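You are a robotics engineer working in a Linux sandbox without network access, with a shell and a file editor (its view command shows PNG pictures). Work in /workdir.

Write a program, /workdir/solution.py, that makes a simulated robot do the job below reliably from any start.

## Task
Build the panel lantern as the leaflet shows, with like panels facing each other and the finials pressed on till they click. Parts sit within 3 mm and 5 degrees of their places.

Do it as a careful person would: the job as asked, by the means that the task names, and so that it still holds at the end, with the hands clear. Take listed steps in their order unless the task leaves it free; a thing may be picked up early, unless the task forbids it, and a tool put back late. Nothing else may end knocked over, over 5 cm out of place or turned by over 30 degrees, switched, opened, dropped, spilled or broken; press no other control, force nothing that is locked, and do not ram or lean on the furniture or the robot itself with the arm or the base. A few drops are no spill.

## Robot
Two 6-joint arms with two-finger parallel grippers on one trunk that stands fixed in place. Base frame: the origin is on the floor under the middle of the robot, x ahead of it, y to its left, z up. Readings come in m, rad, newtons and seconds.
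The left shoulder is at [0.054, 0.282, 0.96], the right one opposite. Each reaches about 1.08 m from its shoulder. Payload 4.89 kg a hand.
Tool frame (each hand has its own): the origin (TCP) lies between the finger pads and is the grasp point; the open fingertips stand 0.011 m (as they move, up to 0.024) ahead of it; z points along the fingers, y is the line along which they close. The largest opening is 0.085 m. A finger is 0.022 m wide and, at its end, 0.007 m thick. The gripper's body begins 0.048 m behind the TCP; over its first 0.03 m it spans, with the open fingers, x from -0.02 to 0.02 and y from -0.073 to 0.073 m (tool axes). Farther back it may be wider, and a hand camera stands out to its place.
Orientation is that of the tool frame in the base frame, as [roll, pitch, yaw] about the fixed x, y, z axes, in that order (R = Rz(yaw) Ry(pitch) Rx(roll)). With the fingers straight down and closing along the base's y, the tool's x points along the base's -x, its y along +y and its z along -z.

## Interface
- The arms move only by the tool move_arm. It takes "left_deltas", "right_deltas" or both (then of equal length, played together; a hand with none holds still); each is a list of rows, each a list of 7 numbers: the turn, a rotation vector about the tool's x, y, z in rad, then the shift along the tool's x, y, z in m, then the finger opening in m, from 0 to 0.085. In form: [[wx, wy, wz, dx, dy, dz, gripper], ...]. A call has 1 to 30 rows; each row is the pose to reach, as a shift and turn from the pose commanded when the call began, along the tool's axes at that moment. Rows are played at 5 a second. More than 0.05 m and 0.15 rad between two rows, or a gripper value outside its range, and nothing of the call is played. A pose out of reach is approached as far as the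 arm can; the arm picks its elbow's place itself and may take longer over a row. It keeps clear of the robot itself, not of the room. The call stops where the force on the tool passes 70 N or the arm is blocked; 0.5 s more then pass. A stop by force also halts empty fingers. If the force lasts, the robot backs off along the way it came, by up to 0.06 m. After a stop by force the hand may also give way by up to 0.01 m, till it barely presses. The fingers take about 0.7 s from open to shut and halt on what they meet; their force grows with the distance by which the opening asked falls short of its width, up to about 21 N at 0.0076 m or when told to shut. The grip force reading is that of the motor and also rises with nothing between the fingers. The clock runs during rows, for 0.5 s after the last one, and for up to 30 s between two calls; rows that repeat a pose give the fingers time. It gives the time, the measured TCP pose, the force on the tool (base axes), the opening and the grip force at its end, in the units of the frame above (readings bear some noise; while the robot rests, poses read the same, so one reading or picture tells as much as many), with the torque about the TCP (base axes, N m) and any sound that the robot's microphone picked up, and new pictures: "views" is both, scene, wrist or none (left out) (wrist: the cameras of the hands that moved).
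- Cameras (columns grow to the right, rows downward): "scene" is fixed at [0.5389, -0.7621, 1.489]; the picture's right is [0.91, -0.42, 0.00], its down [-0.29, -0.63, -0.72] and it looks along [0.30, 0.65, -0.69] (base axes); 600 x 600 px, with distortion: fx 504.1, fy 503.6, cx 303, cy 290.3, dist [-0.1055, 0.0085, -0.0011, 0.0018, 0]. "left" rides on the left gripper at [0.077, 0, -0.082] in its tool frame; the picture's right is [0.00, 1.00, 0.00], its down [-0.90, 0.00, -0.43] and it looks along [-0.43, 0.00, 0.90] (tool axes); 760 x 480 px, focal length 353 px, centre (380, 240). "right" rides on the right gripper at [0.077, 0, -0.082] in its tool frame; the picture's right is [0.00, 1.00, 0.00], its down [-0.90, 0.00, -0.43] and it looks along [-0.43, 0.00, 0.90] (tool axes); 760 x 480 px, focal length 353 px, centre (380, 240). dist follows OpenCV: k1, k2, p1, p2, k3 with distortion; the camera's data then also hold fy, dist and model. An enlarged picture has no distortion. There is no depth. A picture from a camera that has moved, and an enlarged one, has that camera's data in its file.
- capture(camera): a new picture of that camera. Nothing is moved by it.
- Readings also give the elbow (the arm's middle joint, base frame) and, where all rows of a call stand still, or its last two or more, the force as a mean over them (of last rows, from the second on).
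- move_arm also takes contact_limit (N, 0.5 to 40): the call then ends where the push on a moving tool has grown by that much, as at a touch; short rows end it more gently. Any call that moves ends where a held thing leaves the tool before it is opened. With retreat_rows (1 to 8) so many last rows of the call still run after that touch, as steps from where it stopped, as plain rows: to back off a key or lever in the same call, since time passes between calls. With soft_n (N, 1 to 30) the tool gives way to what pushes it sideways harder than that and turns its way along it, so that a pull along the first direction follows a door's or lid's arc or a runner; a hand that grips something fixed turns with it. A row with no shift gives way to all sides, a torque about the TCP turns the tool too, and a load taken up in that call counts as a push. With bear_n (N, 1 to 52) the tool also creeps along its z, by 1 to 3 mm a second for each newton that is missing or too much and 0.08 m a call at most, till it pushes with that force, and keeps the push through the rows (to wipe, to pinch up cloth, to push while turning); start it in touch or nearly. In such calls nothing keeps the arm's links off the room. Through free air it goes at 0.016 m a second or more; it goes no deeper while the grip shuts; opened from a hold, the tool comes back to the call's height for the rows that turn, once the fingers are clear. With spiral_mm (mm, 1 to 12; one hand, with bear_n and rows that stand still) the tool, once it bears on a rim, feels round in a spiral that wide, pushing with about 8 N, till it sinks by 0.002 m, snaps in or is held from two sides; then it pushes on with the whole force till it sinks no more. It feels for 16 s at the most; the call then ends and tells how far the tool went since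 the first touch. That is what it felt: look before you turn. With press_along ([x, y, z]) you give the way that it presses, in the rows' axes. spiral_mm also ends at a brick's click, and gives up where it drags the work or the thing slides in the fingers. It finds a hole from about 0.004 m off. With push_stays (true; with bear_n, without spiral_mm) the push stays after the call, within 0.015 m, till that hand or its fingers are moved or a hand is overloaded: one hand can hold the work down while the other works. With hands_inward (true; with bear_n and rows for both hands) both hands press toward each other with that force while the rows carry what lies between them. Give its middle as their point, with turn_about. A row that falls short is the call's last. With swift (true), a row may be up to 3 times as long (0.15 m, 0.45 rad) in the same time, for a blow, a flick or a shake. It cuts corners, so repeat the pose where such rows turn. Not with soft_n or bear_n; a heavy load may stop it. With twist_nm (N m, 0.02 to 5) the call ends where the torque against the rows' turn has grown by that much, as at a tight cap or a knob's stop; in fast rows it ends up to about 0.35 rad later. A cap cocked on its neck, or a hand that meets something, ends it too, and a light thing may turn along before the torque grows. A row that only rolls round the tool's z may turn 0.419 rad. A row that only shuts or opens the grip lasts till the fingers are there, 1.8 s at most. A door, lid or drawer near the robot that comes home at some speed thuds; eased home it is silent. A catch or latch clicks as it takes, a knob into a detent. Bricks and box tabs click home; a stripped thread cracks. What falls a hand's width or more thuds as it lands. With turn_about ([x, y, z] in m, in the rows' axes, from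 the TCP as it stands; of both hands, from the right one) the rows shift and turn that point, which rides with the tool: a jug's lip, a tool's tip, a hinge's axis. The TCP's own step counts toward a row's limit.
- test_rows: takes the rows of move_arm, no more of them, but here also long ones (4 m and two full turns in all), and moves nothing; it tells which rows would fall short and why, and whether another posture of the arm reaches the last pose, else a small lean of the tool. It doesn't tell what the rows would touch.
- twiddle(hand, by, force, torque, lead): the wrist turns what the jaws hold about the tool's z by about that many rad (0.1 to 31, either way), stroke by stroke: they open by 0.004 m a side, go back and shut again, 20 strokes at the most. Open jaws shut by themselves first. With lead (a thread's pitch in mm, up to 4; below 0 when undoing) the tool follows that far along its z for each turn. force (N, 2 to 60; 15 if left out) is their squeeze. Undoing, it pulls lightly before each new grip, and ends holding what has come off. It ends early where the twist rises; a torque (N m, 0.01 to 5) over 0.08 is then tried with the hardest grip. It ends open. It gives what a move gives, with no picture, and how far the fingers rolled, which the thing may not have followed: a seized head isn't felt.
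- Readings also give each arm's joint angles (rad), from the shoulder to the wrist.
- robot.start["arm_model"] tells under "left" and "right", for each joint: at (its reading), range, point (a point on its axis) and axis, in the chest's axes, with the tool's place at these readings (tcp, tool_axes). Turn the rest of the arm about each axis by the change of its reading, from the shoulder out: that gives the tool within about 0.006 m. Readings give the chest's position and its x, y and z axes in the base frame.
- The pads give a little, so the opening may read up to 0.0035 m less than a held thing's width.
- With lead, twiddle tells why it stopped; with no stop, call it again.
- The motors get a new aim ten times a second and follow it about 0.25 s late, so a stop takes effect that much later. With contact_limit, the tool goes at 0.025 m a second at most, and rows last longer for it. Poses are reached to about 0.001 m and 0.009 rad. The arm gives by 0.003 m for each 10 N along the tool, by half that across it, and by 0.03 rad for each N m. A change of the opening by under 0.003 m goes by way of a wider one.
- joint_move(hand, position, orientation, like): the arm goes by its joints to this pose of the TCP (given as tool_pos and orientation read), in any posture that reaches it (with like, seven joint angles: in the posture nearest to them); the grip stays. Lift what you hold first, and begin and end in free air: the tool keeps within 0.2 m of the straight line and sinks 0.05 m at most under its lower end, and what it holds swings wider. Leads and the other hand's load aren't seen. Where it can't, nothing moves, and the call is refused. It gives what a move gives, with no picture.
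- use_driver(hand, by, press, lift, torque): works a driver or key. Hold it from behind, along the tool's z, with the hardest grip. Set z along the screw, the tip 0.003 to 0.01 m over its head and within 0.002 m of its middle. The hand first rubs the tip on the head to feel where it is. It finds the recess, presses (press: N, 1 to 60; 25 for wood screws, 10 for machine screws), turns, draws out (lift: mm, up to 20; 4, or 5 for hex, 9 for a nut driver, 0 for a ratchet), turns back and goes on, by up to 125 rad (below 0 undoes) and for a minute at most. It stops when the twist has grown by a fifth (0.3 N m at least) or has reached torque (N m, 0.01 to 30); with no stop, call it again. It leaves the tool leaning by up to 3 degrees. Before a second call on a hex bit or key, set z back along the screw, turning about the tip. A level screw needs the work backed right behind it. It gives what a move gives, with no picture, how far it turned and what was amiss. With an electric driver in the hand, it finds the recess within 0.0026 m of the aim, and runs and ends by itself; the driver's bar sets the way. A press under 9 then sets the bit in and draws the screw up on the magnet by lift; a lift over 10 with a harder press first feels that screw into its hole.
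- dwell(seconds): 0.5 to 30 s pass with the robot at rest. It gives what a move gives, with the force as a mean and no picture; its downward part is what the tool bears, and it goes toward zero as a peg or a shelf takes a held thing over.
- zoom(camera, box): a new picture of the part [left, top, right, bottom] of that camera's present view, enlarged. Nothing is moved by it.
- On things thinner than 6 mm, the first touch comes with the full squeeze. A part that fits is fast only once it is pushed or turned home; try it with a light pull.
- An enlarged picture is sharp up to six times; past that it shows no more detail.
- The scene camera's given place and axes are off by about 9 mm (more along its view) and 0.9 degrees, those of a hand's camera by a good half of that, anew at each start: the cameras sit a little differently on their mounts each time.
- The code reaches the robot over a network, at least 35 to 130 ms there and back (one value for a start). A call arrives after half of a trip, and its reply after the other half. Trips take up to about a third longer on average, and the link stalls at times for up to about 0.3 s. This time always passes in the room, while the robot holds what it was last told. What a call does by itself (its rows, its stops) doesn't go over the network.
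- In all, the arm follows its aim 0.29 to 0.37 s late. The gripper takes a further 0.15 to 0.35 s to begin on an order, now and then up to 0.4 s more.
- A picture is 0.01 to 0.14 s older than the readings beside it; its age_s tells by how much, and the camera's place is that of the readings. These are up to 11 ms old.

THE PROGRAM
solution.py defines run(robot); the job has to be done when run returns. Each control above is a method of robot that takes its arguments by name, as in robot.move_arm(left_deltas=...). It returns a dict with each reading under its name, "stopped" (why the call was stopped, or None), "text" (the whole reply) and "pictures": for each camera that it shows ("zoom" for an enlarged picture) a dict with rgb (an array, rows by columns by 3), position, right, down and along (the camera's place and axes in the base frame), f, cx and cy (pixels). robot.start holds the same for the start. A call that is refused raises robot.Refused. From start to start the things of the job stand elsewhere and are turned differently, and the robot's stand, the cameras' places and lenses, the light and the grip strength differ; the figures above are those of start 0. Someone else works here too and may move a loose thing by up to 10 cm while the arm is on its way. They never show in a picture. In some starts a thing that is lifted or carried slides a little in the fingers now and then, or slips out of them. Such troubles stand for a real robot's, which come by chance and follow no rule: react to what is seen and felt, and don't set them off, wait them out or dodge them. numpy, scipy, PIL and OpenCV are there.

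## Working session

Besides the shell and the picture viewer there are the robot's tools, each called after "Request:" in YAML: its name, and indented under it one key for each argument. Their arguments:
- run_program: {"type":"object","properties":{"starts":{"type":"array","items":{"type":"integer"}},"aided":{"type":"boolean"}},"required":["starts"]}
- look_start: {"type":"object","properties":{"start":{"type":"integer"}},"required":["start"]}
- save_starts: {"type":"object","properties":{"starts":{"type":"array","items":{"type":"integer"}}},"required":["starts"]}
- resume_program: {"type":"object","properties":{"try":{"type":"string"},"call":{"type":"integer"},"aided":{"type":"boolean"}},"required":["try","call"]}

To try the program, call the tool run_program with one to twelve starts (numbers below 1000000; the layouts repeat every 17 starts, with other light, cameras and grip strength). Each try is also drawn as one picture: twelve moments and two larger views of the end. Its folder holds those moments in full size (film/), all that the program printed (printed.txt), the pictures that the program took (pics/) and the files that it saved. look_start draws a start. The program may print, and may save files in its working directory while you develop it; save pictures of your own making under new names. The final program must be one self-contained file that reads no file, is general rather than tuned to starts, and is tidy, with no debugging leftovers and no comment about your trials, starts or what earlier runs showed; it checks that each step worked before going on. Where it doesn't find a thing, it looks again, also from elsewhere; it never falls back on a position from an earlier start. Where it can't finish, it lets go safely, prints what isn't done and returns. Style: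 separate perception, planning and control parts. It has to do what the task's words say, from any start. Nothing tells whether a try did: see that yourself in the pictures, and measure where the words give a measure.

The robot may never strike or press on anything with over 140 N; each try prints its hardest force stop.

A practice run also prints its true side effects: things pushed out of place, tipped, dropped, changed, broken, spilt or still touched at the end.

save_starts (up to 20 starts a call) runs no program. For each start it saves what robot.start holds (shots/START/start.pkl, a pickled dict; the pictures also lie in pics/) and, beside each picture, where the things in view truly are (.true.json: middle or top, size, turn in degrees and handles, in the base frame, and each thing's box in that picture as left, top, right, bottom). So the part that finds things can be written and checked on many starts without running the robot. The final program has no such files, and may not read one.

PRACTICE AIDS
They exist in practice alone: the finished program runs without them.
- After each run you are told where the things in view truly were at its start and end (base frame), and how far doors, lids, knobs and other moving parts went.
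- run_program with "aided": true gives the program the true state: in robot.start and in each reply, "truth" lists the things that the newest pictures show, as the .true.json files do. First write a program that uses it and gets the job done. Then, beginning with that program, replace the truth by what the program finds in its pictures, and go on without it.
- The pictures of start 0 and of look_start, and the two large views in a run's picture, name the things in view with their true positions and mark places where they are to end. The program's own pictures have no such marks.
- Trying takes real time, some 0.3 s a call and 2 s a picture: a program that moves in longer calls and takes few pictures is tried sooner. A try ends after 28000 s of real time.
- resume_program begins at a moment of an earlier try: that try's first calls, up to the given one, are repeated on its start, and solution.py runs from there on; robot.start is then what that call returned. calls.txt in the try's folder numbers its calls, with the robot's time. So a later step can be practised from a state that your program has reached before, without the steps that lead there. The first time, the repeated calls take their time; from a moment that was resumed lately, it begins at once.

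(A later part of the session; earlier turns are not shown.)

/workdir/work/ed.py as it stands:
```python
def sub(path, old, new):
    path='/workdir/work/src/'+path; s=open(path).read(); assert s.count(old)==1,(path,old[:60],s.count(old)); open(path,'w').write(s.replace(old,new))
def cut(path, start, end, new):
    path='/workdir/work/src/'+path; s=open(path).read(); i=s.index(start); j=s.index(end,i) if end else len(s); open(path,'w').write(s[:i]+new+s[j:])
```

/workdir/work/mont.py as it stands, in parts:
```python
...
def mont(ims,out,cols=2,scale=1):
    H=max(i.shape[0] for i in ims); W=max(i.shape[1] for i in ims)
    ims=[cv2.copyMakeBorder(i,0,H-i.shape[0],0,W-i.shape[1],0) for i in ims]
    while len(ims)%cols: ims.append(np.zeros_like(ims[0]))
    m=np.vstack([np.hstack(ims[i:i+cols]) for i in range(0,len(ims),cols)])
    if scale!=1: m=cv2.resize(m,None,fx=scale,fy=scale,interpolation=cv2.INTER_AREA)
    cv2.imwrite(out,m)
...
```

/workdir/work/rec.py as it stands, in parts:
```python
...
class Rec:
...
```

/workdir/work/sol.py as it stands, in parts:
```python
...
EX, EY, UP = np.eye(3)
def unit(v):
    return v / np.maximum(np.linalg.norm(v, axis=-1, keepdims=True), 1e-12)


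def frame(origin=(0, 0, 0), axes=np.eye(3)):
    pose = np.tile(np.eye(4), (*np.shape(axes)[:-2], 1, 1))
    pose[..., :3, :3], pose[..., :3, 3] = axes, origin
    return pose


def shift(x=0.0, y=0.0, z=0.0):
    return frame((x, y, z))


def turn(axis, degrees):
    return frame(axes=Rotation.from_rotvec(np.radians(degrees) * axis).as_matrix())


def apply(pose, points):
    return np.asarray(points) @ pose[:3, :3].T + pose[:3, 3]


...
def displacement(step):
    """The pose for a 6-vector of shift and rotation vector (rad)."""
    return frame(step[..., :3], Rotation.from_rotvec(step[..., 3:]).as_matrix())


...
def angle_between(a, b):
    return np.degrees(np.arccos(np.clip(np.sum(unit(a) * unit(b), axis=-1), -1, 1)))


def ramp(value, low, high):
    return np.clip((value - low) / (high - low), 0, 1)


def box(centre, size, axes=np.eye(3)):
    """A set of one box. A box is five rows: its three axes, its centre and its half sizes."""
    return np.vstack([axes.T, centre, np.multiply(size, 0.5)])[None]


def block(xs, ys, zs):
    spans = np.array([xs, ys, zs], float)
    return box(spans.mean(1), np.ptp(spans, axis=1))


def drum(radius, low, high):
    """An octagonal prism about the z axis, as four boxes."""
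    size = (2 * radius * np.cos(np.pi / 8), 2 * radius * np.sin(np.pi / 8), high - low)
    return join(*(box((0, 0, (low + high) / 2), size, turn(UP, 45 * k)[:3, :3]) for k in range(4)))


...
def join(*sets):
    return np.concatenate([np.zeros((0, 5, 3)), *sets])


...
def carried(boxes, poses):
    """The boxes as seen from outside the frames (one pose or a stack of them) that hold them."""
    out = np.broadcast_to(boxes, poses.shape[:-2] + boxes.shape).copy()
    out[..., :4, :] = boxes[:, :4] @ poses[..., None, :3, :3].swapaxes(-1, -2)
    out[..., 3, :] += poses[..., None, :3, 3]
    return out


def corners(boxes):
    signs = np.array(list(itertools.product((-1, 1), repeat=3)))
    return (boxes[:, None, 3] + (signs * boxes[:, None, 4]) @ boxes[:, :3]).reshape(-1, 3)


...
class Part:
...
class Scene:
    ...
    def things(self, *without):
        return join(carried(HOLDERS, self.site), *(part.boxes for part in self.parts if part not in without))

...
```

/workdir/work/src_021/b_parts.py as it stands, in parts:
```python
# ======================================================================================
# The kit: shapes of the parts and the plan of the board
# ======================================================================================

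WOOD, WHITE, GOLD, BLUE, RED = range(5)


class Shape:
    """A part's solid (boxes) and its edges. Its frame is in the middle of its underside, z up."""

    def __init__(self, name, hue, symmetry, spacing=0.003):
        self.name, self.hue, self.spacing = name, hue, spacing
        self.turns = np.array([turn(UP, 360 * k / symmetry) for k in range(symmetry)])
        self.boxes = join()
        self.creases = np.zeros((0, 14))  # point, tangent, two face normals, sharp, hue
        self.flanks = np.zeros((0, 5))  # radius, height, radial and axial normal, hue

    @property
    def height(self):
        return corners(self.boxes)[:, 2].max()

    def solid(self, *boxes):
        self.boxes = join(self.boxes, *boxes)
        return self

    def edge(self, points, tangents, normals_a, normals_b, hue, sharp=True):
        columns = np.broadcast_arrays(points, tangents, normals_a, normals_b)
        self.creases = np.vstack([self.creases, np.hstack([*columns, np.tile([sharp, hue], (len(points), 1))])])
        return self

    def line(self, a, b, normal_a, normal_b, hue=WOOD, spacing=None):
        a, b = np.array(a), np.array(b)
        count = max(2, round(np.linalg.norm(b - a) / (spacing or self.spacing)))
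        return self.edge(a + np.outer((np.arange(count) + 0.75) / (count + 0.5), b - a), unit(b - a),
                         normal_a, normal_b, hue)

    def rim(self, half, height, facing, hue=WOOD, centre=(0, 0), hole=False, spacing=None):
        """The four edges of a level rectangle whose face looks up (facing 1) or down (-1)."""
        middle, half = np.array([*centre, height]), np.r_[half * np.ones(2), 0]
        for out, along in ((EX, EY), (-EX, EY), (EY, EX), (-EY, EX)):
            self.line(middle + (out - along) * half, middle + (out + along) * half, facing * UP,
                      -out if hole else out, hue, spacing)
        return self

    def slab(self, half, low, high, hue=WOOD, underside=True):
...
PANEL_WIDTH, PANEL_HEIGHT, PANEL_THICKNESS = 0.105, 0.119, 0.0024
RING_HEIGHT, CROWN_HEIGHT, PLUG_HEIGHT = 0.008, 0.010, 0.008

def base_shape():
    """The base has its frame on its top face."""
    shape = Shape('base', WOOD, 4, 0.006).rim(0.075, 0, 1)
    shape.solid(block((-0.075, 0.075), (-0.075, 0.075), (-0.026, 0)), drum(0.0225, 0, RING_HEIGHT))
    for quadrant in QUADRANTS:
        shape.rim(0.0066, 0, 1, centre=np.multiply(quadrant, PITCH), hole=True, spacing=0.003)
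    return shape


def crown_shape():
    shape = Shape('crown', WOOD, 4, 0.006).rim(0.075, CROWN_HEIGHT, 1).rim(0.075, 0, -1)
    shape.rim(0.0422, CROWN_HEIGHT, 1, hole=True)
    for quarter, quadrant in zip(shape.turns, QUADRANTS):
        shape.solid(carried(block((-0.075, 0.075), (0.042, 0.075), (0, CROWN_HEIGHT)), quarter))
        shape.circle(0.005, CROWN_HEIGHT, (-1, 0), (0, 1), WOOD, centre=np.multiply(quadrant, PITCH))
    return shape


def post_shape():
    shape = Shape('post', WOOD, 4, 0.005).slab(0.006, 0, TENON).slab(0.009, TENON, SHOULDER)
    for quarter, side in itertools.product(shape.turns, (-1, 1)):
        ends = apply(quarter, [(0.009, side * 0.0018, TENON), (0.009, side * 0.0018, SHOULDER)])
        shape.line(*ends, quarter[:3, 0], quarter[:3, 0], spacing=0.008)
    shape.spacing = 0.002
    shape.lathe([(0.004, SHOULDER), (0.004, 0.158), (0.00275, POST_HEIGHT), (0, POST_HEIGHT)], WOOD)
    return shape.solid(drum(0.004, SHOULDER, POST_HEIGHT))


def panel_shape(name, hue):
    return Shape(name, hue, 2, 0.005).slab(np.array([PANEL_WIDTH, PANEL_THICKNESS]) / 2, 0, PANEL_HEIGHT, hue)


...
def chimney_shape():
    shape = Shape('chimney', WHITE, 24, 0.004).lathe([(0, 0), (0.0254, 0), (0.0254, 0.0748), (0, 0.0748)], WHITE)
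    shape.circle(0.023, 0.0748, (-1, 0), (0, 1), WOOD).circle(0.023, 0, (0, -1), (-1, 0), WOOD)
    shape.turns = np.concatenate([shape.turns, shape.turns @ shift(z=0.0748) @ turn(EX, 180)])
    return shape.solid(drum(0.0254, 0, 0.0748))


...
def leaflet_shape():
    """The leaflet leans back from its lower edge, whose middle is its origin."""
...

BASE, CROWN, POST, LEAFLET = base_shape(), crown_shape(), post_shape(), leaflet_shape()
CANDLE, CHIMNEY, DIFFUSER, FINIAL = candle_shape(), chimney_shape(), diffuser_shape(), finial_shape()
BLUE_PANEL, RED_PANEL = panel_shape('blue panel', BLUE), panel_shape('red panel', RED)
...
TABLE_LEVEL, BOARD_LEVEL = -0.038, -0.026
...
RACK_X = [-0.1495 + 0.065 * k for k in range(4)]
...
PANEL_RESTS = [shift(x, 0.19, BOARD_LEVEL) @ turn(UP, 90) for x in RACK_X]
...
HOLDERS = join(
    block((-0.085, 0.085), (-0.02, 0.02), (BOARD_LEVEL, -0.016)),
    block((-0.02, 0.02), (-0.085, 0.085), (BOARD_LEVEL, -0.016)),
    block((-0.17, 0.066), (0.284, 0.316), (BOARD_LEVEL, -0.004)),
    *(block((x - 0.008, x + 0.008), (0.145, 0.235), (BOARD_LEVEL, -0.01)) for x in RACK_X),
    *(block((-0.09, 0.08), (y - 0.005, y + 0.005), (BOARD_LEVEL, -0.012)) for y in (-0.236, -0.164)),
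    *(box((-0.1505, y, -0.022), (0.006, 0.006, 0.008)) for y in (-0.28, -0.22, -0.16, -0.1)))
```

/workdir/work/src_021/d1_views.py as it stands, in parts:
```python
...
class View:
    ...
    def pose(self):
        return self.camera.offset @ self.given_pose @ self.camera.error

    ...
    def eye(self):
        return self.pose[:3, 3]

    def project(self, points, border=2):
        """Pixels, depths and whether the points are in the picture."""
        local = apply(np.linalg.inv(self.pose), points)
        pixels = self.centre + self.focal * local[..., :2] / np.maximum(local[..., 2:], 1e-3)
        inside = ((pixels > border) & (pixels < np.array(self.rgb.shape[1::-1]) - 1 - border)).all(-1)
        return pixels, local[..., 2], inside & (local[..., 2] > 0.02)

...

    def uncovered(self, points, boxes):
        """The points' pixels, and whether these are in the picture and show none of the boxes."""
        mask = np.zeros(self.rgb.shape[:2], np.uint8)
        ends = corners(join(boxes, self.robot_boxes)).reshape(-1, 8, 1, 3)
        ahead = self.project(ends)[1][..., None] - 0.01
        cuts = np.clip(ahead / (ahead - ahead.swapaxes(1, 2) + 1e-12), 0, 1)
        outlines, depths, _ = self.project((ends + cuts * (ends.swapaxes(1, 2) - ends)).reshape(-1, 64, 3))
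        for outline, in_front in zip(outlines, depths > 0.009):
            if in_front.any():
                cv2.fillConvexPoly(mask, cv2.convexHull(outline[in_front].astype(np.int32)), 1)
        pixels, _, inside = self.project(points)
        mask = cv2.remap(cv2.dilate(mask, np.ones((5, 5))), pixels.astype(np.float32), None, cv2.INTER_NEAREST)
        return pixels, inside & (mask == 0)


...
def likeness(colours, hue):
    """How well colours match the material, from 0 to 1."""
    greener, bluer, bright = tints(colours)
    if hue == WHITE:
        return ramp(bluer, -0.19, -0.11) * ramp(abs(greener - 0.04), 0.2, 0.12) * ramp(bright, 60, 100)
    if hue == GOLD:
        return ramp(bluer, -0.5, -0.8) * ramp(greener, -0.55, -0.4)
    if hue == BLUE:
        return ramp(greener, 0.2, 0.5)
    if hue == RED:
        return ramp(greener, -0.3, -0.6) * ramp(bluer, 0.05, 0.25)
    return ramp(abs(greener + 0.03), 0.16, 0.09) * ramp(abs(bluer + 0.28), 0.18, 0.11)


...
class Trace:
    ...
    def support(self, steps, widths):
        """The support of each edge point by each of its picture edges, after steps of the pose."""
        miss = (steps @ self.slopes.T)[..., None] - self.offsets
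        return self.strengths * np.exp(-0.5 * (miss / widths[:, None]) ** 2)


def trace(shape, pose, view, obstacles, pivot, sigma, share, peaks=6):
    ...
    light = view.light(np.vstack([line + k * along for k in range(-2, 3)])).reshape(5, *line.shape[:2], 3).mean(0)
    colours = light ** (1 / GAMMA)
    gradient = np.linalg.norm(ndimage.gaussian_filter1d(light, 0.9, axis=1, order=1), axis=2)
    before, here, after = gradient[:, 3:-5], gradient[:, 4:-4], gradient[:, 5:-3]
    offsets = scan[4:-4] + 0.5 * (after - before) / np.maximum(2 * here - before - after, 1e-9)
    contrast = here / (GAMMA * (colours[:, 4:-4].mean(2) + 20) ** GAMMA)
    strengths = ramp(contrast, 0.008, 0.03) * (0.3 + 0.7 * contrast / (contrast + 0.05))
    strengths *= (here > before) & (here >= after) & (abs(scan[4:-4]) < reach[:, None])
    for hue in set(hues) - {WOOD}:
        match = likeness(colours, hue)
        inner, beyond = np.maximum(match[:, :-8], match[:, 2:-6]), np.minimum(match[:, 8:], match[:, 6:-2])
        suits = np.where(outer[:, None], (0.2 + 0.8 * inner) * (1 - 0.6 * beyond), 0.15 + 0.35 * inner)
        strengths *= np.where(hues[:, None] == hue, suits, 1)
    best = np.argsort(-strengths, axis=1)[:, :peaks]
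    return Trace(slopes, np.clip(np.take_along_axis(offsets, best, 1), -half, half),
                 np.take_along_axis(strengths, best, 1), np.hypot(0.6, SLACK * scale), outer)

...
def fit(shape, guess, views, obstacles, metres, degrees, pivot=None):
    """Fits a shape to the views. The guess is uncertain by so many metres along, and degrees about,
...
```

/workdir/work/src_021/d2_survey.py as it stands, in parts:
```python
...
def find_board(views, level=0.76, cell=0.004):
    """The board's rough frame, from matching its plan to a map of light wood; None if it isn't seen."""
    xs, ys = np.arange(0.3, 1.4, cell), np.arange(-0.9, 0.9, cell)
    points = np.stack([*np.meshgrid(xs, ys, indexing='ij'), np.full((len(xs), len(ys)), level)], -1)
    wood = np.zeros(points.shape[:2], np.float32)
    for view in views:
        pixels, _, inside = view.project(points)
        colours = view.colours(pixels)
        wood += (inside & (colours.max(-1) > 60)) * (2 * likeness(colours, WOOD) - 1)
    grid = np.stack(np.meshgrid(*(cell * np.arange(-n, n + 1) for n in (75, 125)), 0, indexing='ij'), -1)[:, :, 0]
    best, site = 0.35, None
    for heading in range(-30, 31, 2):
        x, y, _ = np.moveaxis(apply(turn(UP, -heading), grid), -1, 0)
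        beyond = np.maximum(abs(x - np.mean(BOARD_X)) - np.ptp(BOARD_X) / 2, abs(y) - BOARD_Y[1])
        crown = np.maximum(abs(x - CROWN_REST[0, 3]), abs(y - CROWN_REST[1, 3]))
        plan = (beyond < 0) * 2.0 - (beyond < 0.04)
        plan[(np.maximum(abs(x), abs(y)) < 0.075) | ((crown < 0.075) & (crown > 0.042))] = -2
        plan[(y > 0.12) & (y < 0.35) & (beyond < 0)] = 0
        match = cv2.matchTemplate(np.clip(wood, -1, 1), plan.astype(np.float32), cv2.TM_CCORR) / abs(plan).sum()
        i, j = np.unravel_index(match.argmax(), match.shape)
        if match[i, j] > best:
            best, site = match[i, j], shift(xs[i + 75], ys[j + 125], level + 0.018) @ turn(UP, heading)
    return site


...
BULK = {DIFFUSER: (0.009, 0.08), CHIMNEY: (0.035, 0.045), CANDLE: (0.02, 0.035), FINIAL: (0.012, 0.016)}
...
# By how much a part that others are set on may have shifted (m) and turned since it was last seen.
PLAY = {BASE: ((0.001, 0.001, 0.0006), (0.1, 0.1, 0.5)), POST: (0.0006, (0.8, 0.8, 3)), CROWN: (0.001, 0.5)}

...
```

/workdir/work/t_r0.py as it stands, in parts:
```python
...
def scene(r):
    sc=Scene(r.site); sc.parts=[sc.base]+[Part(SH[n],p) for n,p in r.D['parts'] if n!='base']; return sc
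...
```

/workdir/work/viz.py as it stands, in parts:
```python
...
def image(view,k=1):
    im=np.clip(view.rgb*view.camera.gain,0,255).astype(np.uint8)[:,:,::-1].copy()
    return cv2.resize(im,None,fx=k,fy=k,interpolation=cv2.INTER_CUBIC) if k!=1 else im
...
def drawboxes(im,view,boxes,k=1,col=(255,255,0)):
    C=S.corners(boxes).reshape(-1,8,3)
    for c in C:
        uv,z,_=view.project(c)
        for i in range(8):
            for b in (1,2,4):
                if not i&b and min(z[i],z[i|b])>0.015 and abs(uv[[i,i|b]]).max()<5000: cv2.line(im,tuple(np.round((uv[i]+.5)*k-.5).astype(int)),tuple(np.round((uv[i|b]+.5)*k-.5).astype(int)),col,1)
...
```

View /workdir/work/m.png

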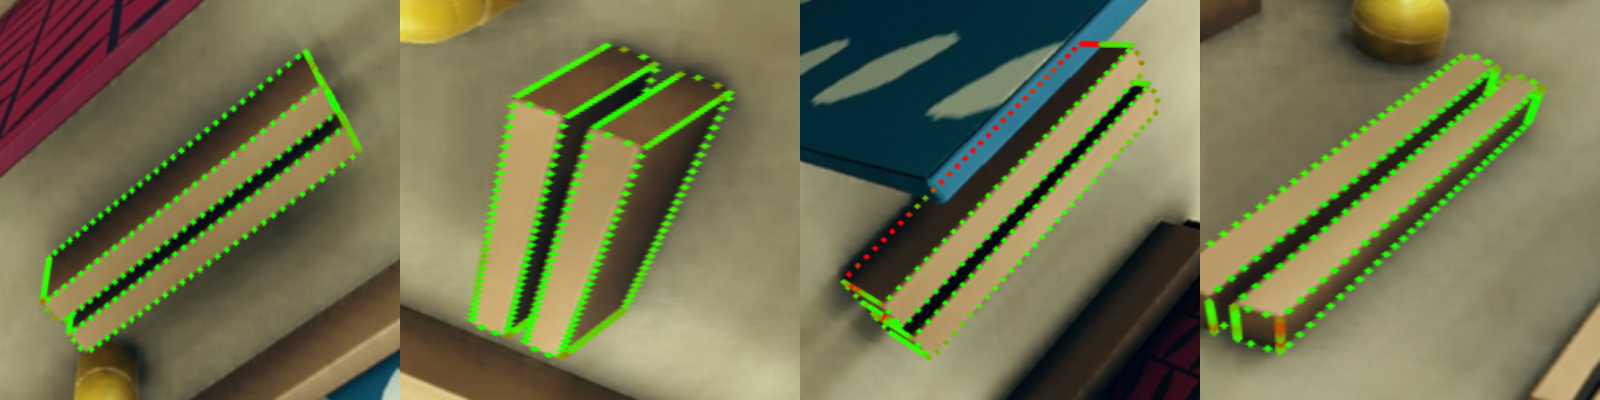

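```bash
cd /workdir/work; python3 - <<'E'
from ed import *
import re
# ---- parts
sub('b_parts.py',"WOOD, WHITE, GOLD, BLUE, RED = range(5)","PLAIN, PALE, BROWN, DARK, WHITE, GOLD, BLUE, RED = range(8)  # materials; a plain edge may have any colour")
s=open('src/b_parts.py').read()
s=s.replace("Shape('base', WOOD","Shape('base', DARK").replace("Shape('crown', WOOD","Shape('crown', DARK").replace("Shape('post', WOOD","Shape('post', BROWN").replace('WOOD','PLAIN')
open('src/b_parts.py','w').write(s)
sub('b_parts.py','''    def solid(self, *boxes):
''','''    def reversible(self):
        """Declares the part to be the same upside down."""
        self.turns = np.concatenate([self.turns, self.turns @ shift(z=self.height) @ turn(EX, 180)])
        return self

    def solid(self, *boxes):
''')
sub('b_parts.py',"""    shape.turns = np.concatenate([shape.turns, shape.turns @ shift(z=0.0748) @ turn(EX, 180)])
    return shape.solid(drum(0.0254, 0, 0.0748))""","""    return shape.solid(drum(0.0254, 0, 0.0748)).reversible()""")
sub('b_parts.py',"""    return Shape(name, hue, 2, 0.005).slab(np.array([PANEL_WIDTH, PANEL_THICKNESS]) / 2, 0, PANEL_HEIGHT, hue)
""","""    half = np.array([PANEL_WIDTH, PANEL_THICKNESS]) / 2
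    return Shape(name, hue, 2, 0.005).slab(half, 0, PANEL_HEIGHT, hue).reversible()


def slot_shape():
    \"\"\"The pair of strips between which a panel stands in the rack.\"\"\"
    shape = Shape('slot', BROWN, 2, 0.004)
    for middle in (-0.0057, 0.0057):
        shape.solid(box((0, middle, SLOT_DEPTH / 2), (0.09, 0.0074, SLOT_DEPTH)))
        shape.rim((0.045, 0.0037), SLOT_DEPTH, 1, centre=(0, middle))
    return shape
""")
sub('b_parts.py',"RING_HEIGHT, CROWN_HEIGHT, PLUG_HEIGHT = 0.008, 0.010, 0.008","RING_HEIGHT, CROWN_HEIGHT, PLUG_HEIGHT, SLOT_DEPTH = 0.008, 0.010, 0.008, 0.022")
sub('b_parts.py',"BASE, CROWN, POST, LEAFLET = base_shape(), crown_shape(), post_shape(), leaflet_shape()","BASE, CROWN, POST, SLOT, LEAFLET = base_shape(), crown_shape(), post_shape(), slot_shape(), leaflet_shape()")
sub('b_parts.py',"""    *(block((x - 0.008, x + 0.008), (0.145, 0.235), (BOARD_LEVEL, -0.01)) for x in RACK_X),
""","")
# ---- views
sub('d1_views.py','''    def uncovered(self, points, boxes):
        """The points' pixels, and whether these are in the picture and show none of the boxes."""
        mask = np.zeros''','''    def covered(self, boxes):
        """A map of the pixels that may show the robot or one of the boxes."""
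        mask = np.zeros''')
sub('d1_views.py','''        pixels, _, inside = self.project(points)
        mask = cv2.remap(cv2.dilate(mask, np.ones((5, 5))), pixels.astype(np.float32), None, cv2.INTER_NEAREST)
        return pixels, inside & (mask == 0)
''','''        return cv2.dilate(mask, np.ones((5, 5)))

    def uncovered(self, points, boxes):
        """The points' pixels, and whether these are in the picture and show none of the boxes."""
        pixels, _, inside = self.project(points)
        mask = cv2.remap(self.covered(boxes), pixels.astype(np.float32), None, cv2.INTER_NEAREST)
        return pixels, inside & (mask == 0)
''')
sub('d1_views.py','''    return ramp(abs(greener + 0.03)''','''    if hue == BROWN:
        return ramp(greener, -0.1, -0.17) * ramp(greener - bluer, 0.05, 0.13) * ramp(bluer, -0.85, -0.7)
    if hue == DARK:
        return ramp(greener, -0.1, -0.17) * ramp(abs(greener - bluer + 0.02), 0.17, 0.09) * ramp(bluer, -0.12, -0.18)
    return ramp(abs(greener + 0.03)''')
sub('d1_views.py',"set(hues) - {WOOD}","set(hues) - {PLAIN}")
sub('d2_survey.py',"likeness(colours, WOOD)","likeness(colours, PALE)")
sub('d2_survey.py',"""PLAY = {BASE: ((0.001, 0.001, 0.0006), (0.1, 0.1, 0.5)), POST: (0.0006, (0.8, 0.8, 3)), CROWN: (0.001, 0.5)}""",
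"""PLAY = {BASE: ((0.001, 0.001, 0.0006), (0.1, 0.1, 0.5)), POST: (0.0006, (0.8, 0.8, 3)), CROWN: (0.001, 0.5),
        SLOT: (0.001, (0.1, 0.1, 0.3))}""")
open('src/d3_fallen.py','w').write('''# ======================================================================================
# Perception: finding a part that has fallen and may lie any way
# ======================================================================================

# Turns about a part's middle after which it may look much the same.
LOOKALIKES = {POST: (turn(UP, 45), turn(EX, 180), turn(EX, 180) @ turn(UP, 45)), CROWN: (turn(EX, 180),),
              BLUE_PANEL: (turn(EY, 90),), RED_PANEL: (turn(EY, 90),),
              **{shape: (turn(EX, 90), turn(EY, 90), turn(EX, 180)) for shape in BULK}}


def skin(shape, count, rng):
    """Points spread over a shape's surface, counted from its middle, and the normals there."""
    half = shape.boxes[:, 4]
    areas = (half.prod(1, keepdims=True) / half).ravel()
    which, axis = np.divmod(rng.choice(len(areas), count, p=areas / areas.sum()), 3)
    boxes, local, each = shape.boxes[which], rng.uniform(-1, 1, (count, 3)), np.arange(count)
    local[each, axis] = np.sign(local[each, axis])
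    points = boxes[:, 3] + np.einsum('ni,nij->nj', local * boxes[:, 4], boxes[:, :3])
    return points - shape.height / 2 * UP, local[each, axis, None] * boxes[each, axis]


def evidence(shape, view, scene):
    """Maps of the pixels that speak for such a part being there, and of those that speak against it."""
    alike = [part.boxes for part in scene.parts if part.shape.hue == shape.hue]
    match = likeness(cv2.GaussianBlur(view.rgb, (0, 0), 1) * view.camera.gain, shape.hue)
    news = match * (1 - view.covered(join(*alike, carried(HOLDERS, scene.site)[:0 if shape is not POST else None])))
    return news.astype(np.float32), ((1 - match) * (1 - view.covered(scene.things()))).astype(np.float32)


def hunt(shape, near, spread, views, scene):
    """The part within about `spread` of a point that covers most of its material in the views, and the
    share of its surface that these bear out. Trial poses are bred against ever sharper pictures."""
    rng = np.random.default_rng(0)
    maps = [evidence(shape, view, scene) for view in views]
    size = np.ptp(corners(shape.boxes), axis=0).max()
    poses = frame(near + spread * rng.normal(size=(6000, 3)) * [1, 1, 0.5], Rotation.random(6000, rng).as_matrix())
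    for progress in np.linspace(0, 1, 16):
        step = 0.25 * 0.05 ** progress
        points, normals = skin(shape, round(40 + 260 * progress), rng)
        points = points @ poses[:, :3, :3].swapaxes(1, 2) + poses[:, None, :3, 3]
        normals = normals @ poses[:, :3, :3].swapaxes(1, 2)
        votes = -np.mean(points[..., 2] < scene.site[2, 3] + TABLE_LEVEL - 0.002, axis=1)
        for view, (pro, contra) in zip(views, maps):
            blur = 0.4 * step * size * view.focal / np.linalg.norm(view.eye - near)
            field = cv2.stackBlur(pro - (0.1 + 0.7 * progress) * contra, (2 * round(1.2 * blur) + 1,) * 2)
            values = cv2.remap(field, view.project(points)[0].astype(np.float32), None, cv2.INTER_NEAREST)
            facing = np.maximum(np.sum(normals * unit(view.eye - poses[:, None, :3, 3]), axis=2), 0)
            votes += 4 * np.mean(values * facing, axis=1) / len(views)
        best = poses[np.argsort(-votes)[:80]]
        steps = step * rng.normal(size=(1200, 6)) * np.repeat([0.5 * size, 2.5], 3) * rng.uniform(0.3, 1, (1200, 1))
        poses = np.concatenate([best, best[rng.integers(len(best), size=len(steps))] @ displacement(steps)])
    return Part(shape, best[0] @ shift(z=-shape.height / 2)), votes.max()


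def settle(part, views, scene):
    """The best fit of a part whose pose is known roughly, and which may be turned in a way that looks alike."""
    middle = part.pose @ shift(z=part.shape.height / 2)
    guesses = [middle @ turned @ shift(z=-part.shape.height / 2) for turned in (np.eye(4), *LOOKALIKES[part.shape])]
    fits = [fit(part.shape, guess, views, scene.things(part), 0.003, 5, middle) for guess in guesses]
    return max(fits, key=lambda found: found.score)


''')
E
python3 build.py; cat > t_hunt.py <<'E'
from t_r0 import *
import time
def test(r,shape,ids,near,spread=0.08,drop=None):
    sc=scene(r); V=[r.view(i) for i in ids]
    if drop: sc.parts=[p for p in sc.parts if not drop(p)]
    sc.parts+=[Part(SLOT,r.site@X) for X in PANEL_RESTS]
    t0=time.time(); p,v=hunt(shape,apply(r.site,near),spread,V,sc); t1=time.time(); f=settle(p,V,sc); q=Part(shape,f.pose)
    T=[t for i in ids for t in r.D['truth'][i] if shape.name.split()[-1] in t['name']]; t=min(T,key=lambda t:np.linalg.norm(t['centre']-q.middle))
    print(r.name,shape.name,'vote %.2f'%v,(t['centre']-p.middle)*1000,'tilt %.0f'%angle_between(p.pose[:3,2],UP),'fit %.2f'%f.score,(t['centre']-q.middle)*1000,'tilt %.0f'%angle_between(q.pose[:3,2],UP),'true',t['tilt'],'%.1fs %.1fs'%(t1-t0,time.time()-t1))
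    ims=[]
    for w in V:
        im=viz.image(w); viz.drawboxes(im,w,p.boxes,col=(255,0,255)); viz.support(im,w,shape,f.pose,sc.things()); ims.append(cv2.resize(im,None,fx=.6,fy=.6,interpolation=cv2.INTER_AREA))
    return ims
if __name__=='__main__':
    ims=test(Rec('021_start31'),CROWN,(73,74),(-0.05,-0.15,0.02))
    r=Rec('021_start28')
    ims+=test(r,BLUE_PANEL,(53,54),(0.05,0,0.02))
    ims+=test(r,POST,(48,50,57),(0.05,-0.05,0.05),drop=lambda p:p.shape is POST and p.middle[0]>0.95 and p.middle[1]<0)
    cv2.imwrite('m.png',mont(ims,4))
E
cat mont.py; python3 t_hunt.py
```

```text
import sys,pickle,cv2,numpy as np
def mont(ims,out,cols=2,scale=1):
    H=max(i.shape[0] for i in ims); W=max(i.shape[1] for i in ims)
    ims=[cv2.copyMakeBorder(i,0,H-i.shape[0],0,W-i.shape[1],0) for i in ims]
    while len(ims)%cols: ims.append(np.zeros_like(ims[0]))
    m=np.vstack([np.hstack(ims[i:i+cols]) for i in range(0,len(ims),cols)])
    if scale!=1: m=cv2.resize(m,None,fx=scale,fy=scale,interpolation=cv2.INTER_AREA)
    cv2.imwrite(out,m)
if __name__=='__main__':
    log=pickle.load(open(sys.argv[1]+'/log.pkl','rb'))
    if len(sys.argv)==2:
        for i,l in enumerate(log): print(i,l[0],end='; ')
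    else:
        ims=[]
        for i in map(int,sys.argv[2:]):
            im=log[i][2]['rgb'][:,:,::-1].copy(); cv2.putText(im,f'{i} {log[i][0]}',(5,20),0,0.6,(0,0,255),2); ims.append(im)
        mont(ims,'work/m.png')Traceback (most recent call last):
  File "/workdir/work/t_hunt.py", line 15, in <module>
    ims=test(Rec('021_start31'),CROWN,(73,74),(-0.05,-0.15,0.02))
  File "/workdir/work/t_hunt.py", line 7, in test
    t0=time.time(); p,v=hunt(shape,apply(r.site,near),spread,V,sc); t1=time.time(); f=settle(p,V,sc); q=Part(shape,f.pose)
                        ~~~~^^^^^^^^^^^^^^^^^^^^^^^^^^^^^^^^^^^^^^
  File "/workdir/work/sol.py", line 968, in hunt
    field = cv2.stackBlur(pro - (0.1 + 0.7 * progress) * contra, (2 * round(1.2 * blur) + 1,) * 2)
cv2.error: OpenCV(4.12.0) /io/opencv/modules/imgproc/src/stackblur.cpp:1256: error: (-213:The function/feature is not implemented) Unsupported input format in StackBlur, the supported formats are: CV_8U, CV_16U, CV_16S and CV_32F. in function 'stackBlur'
```

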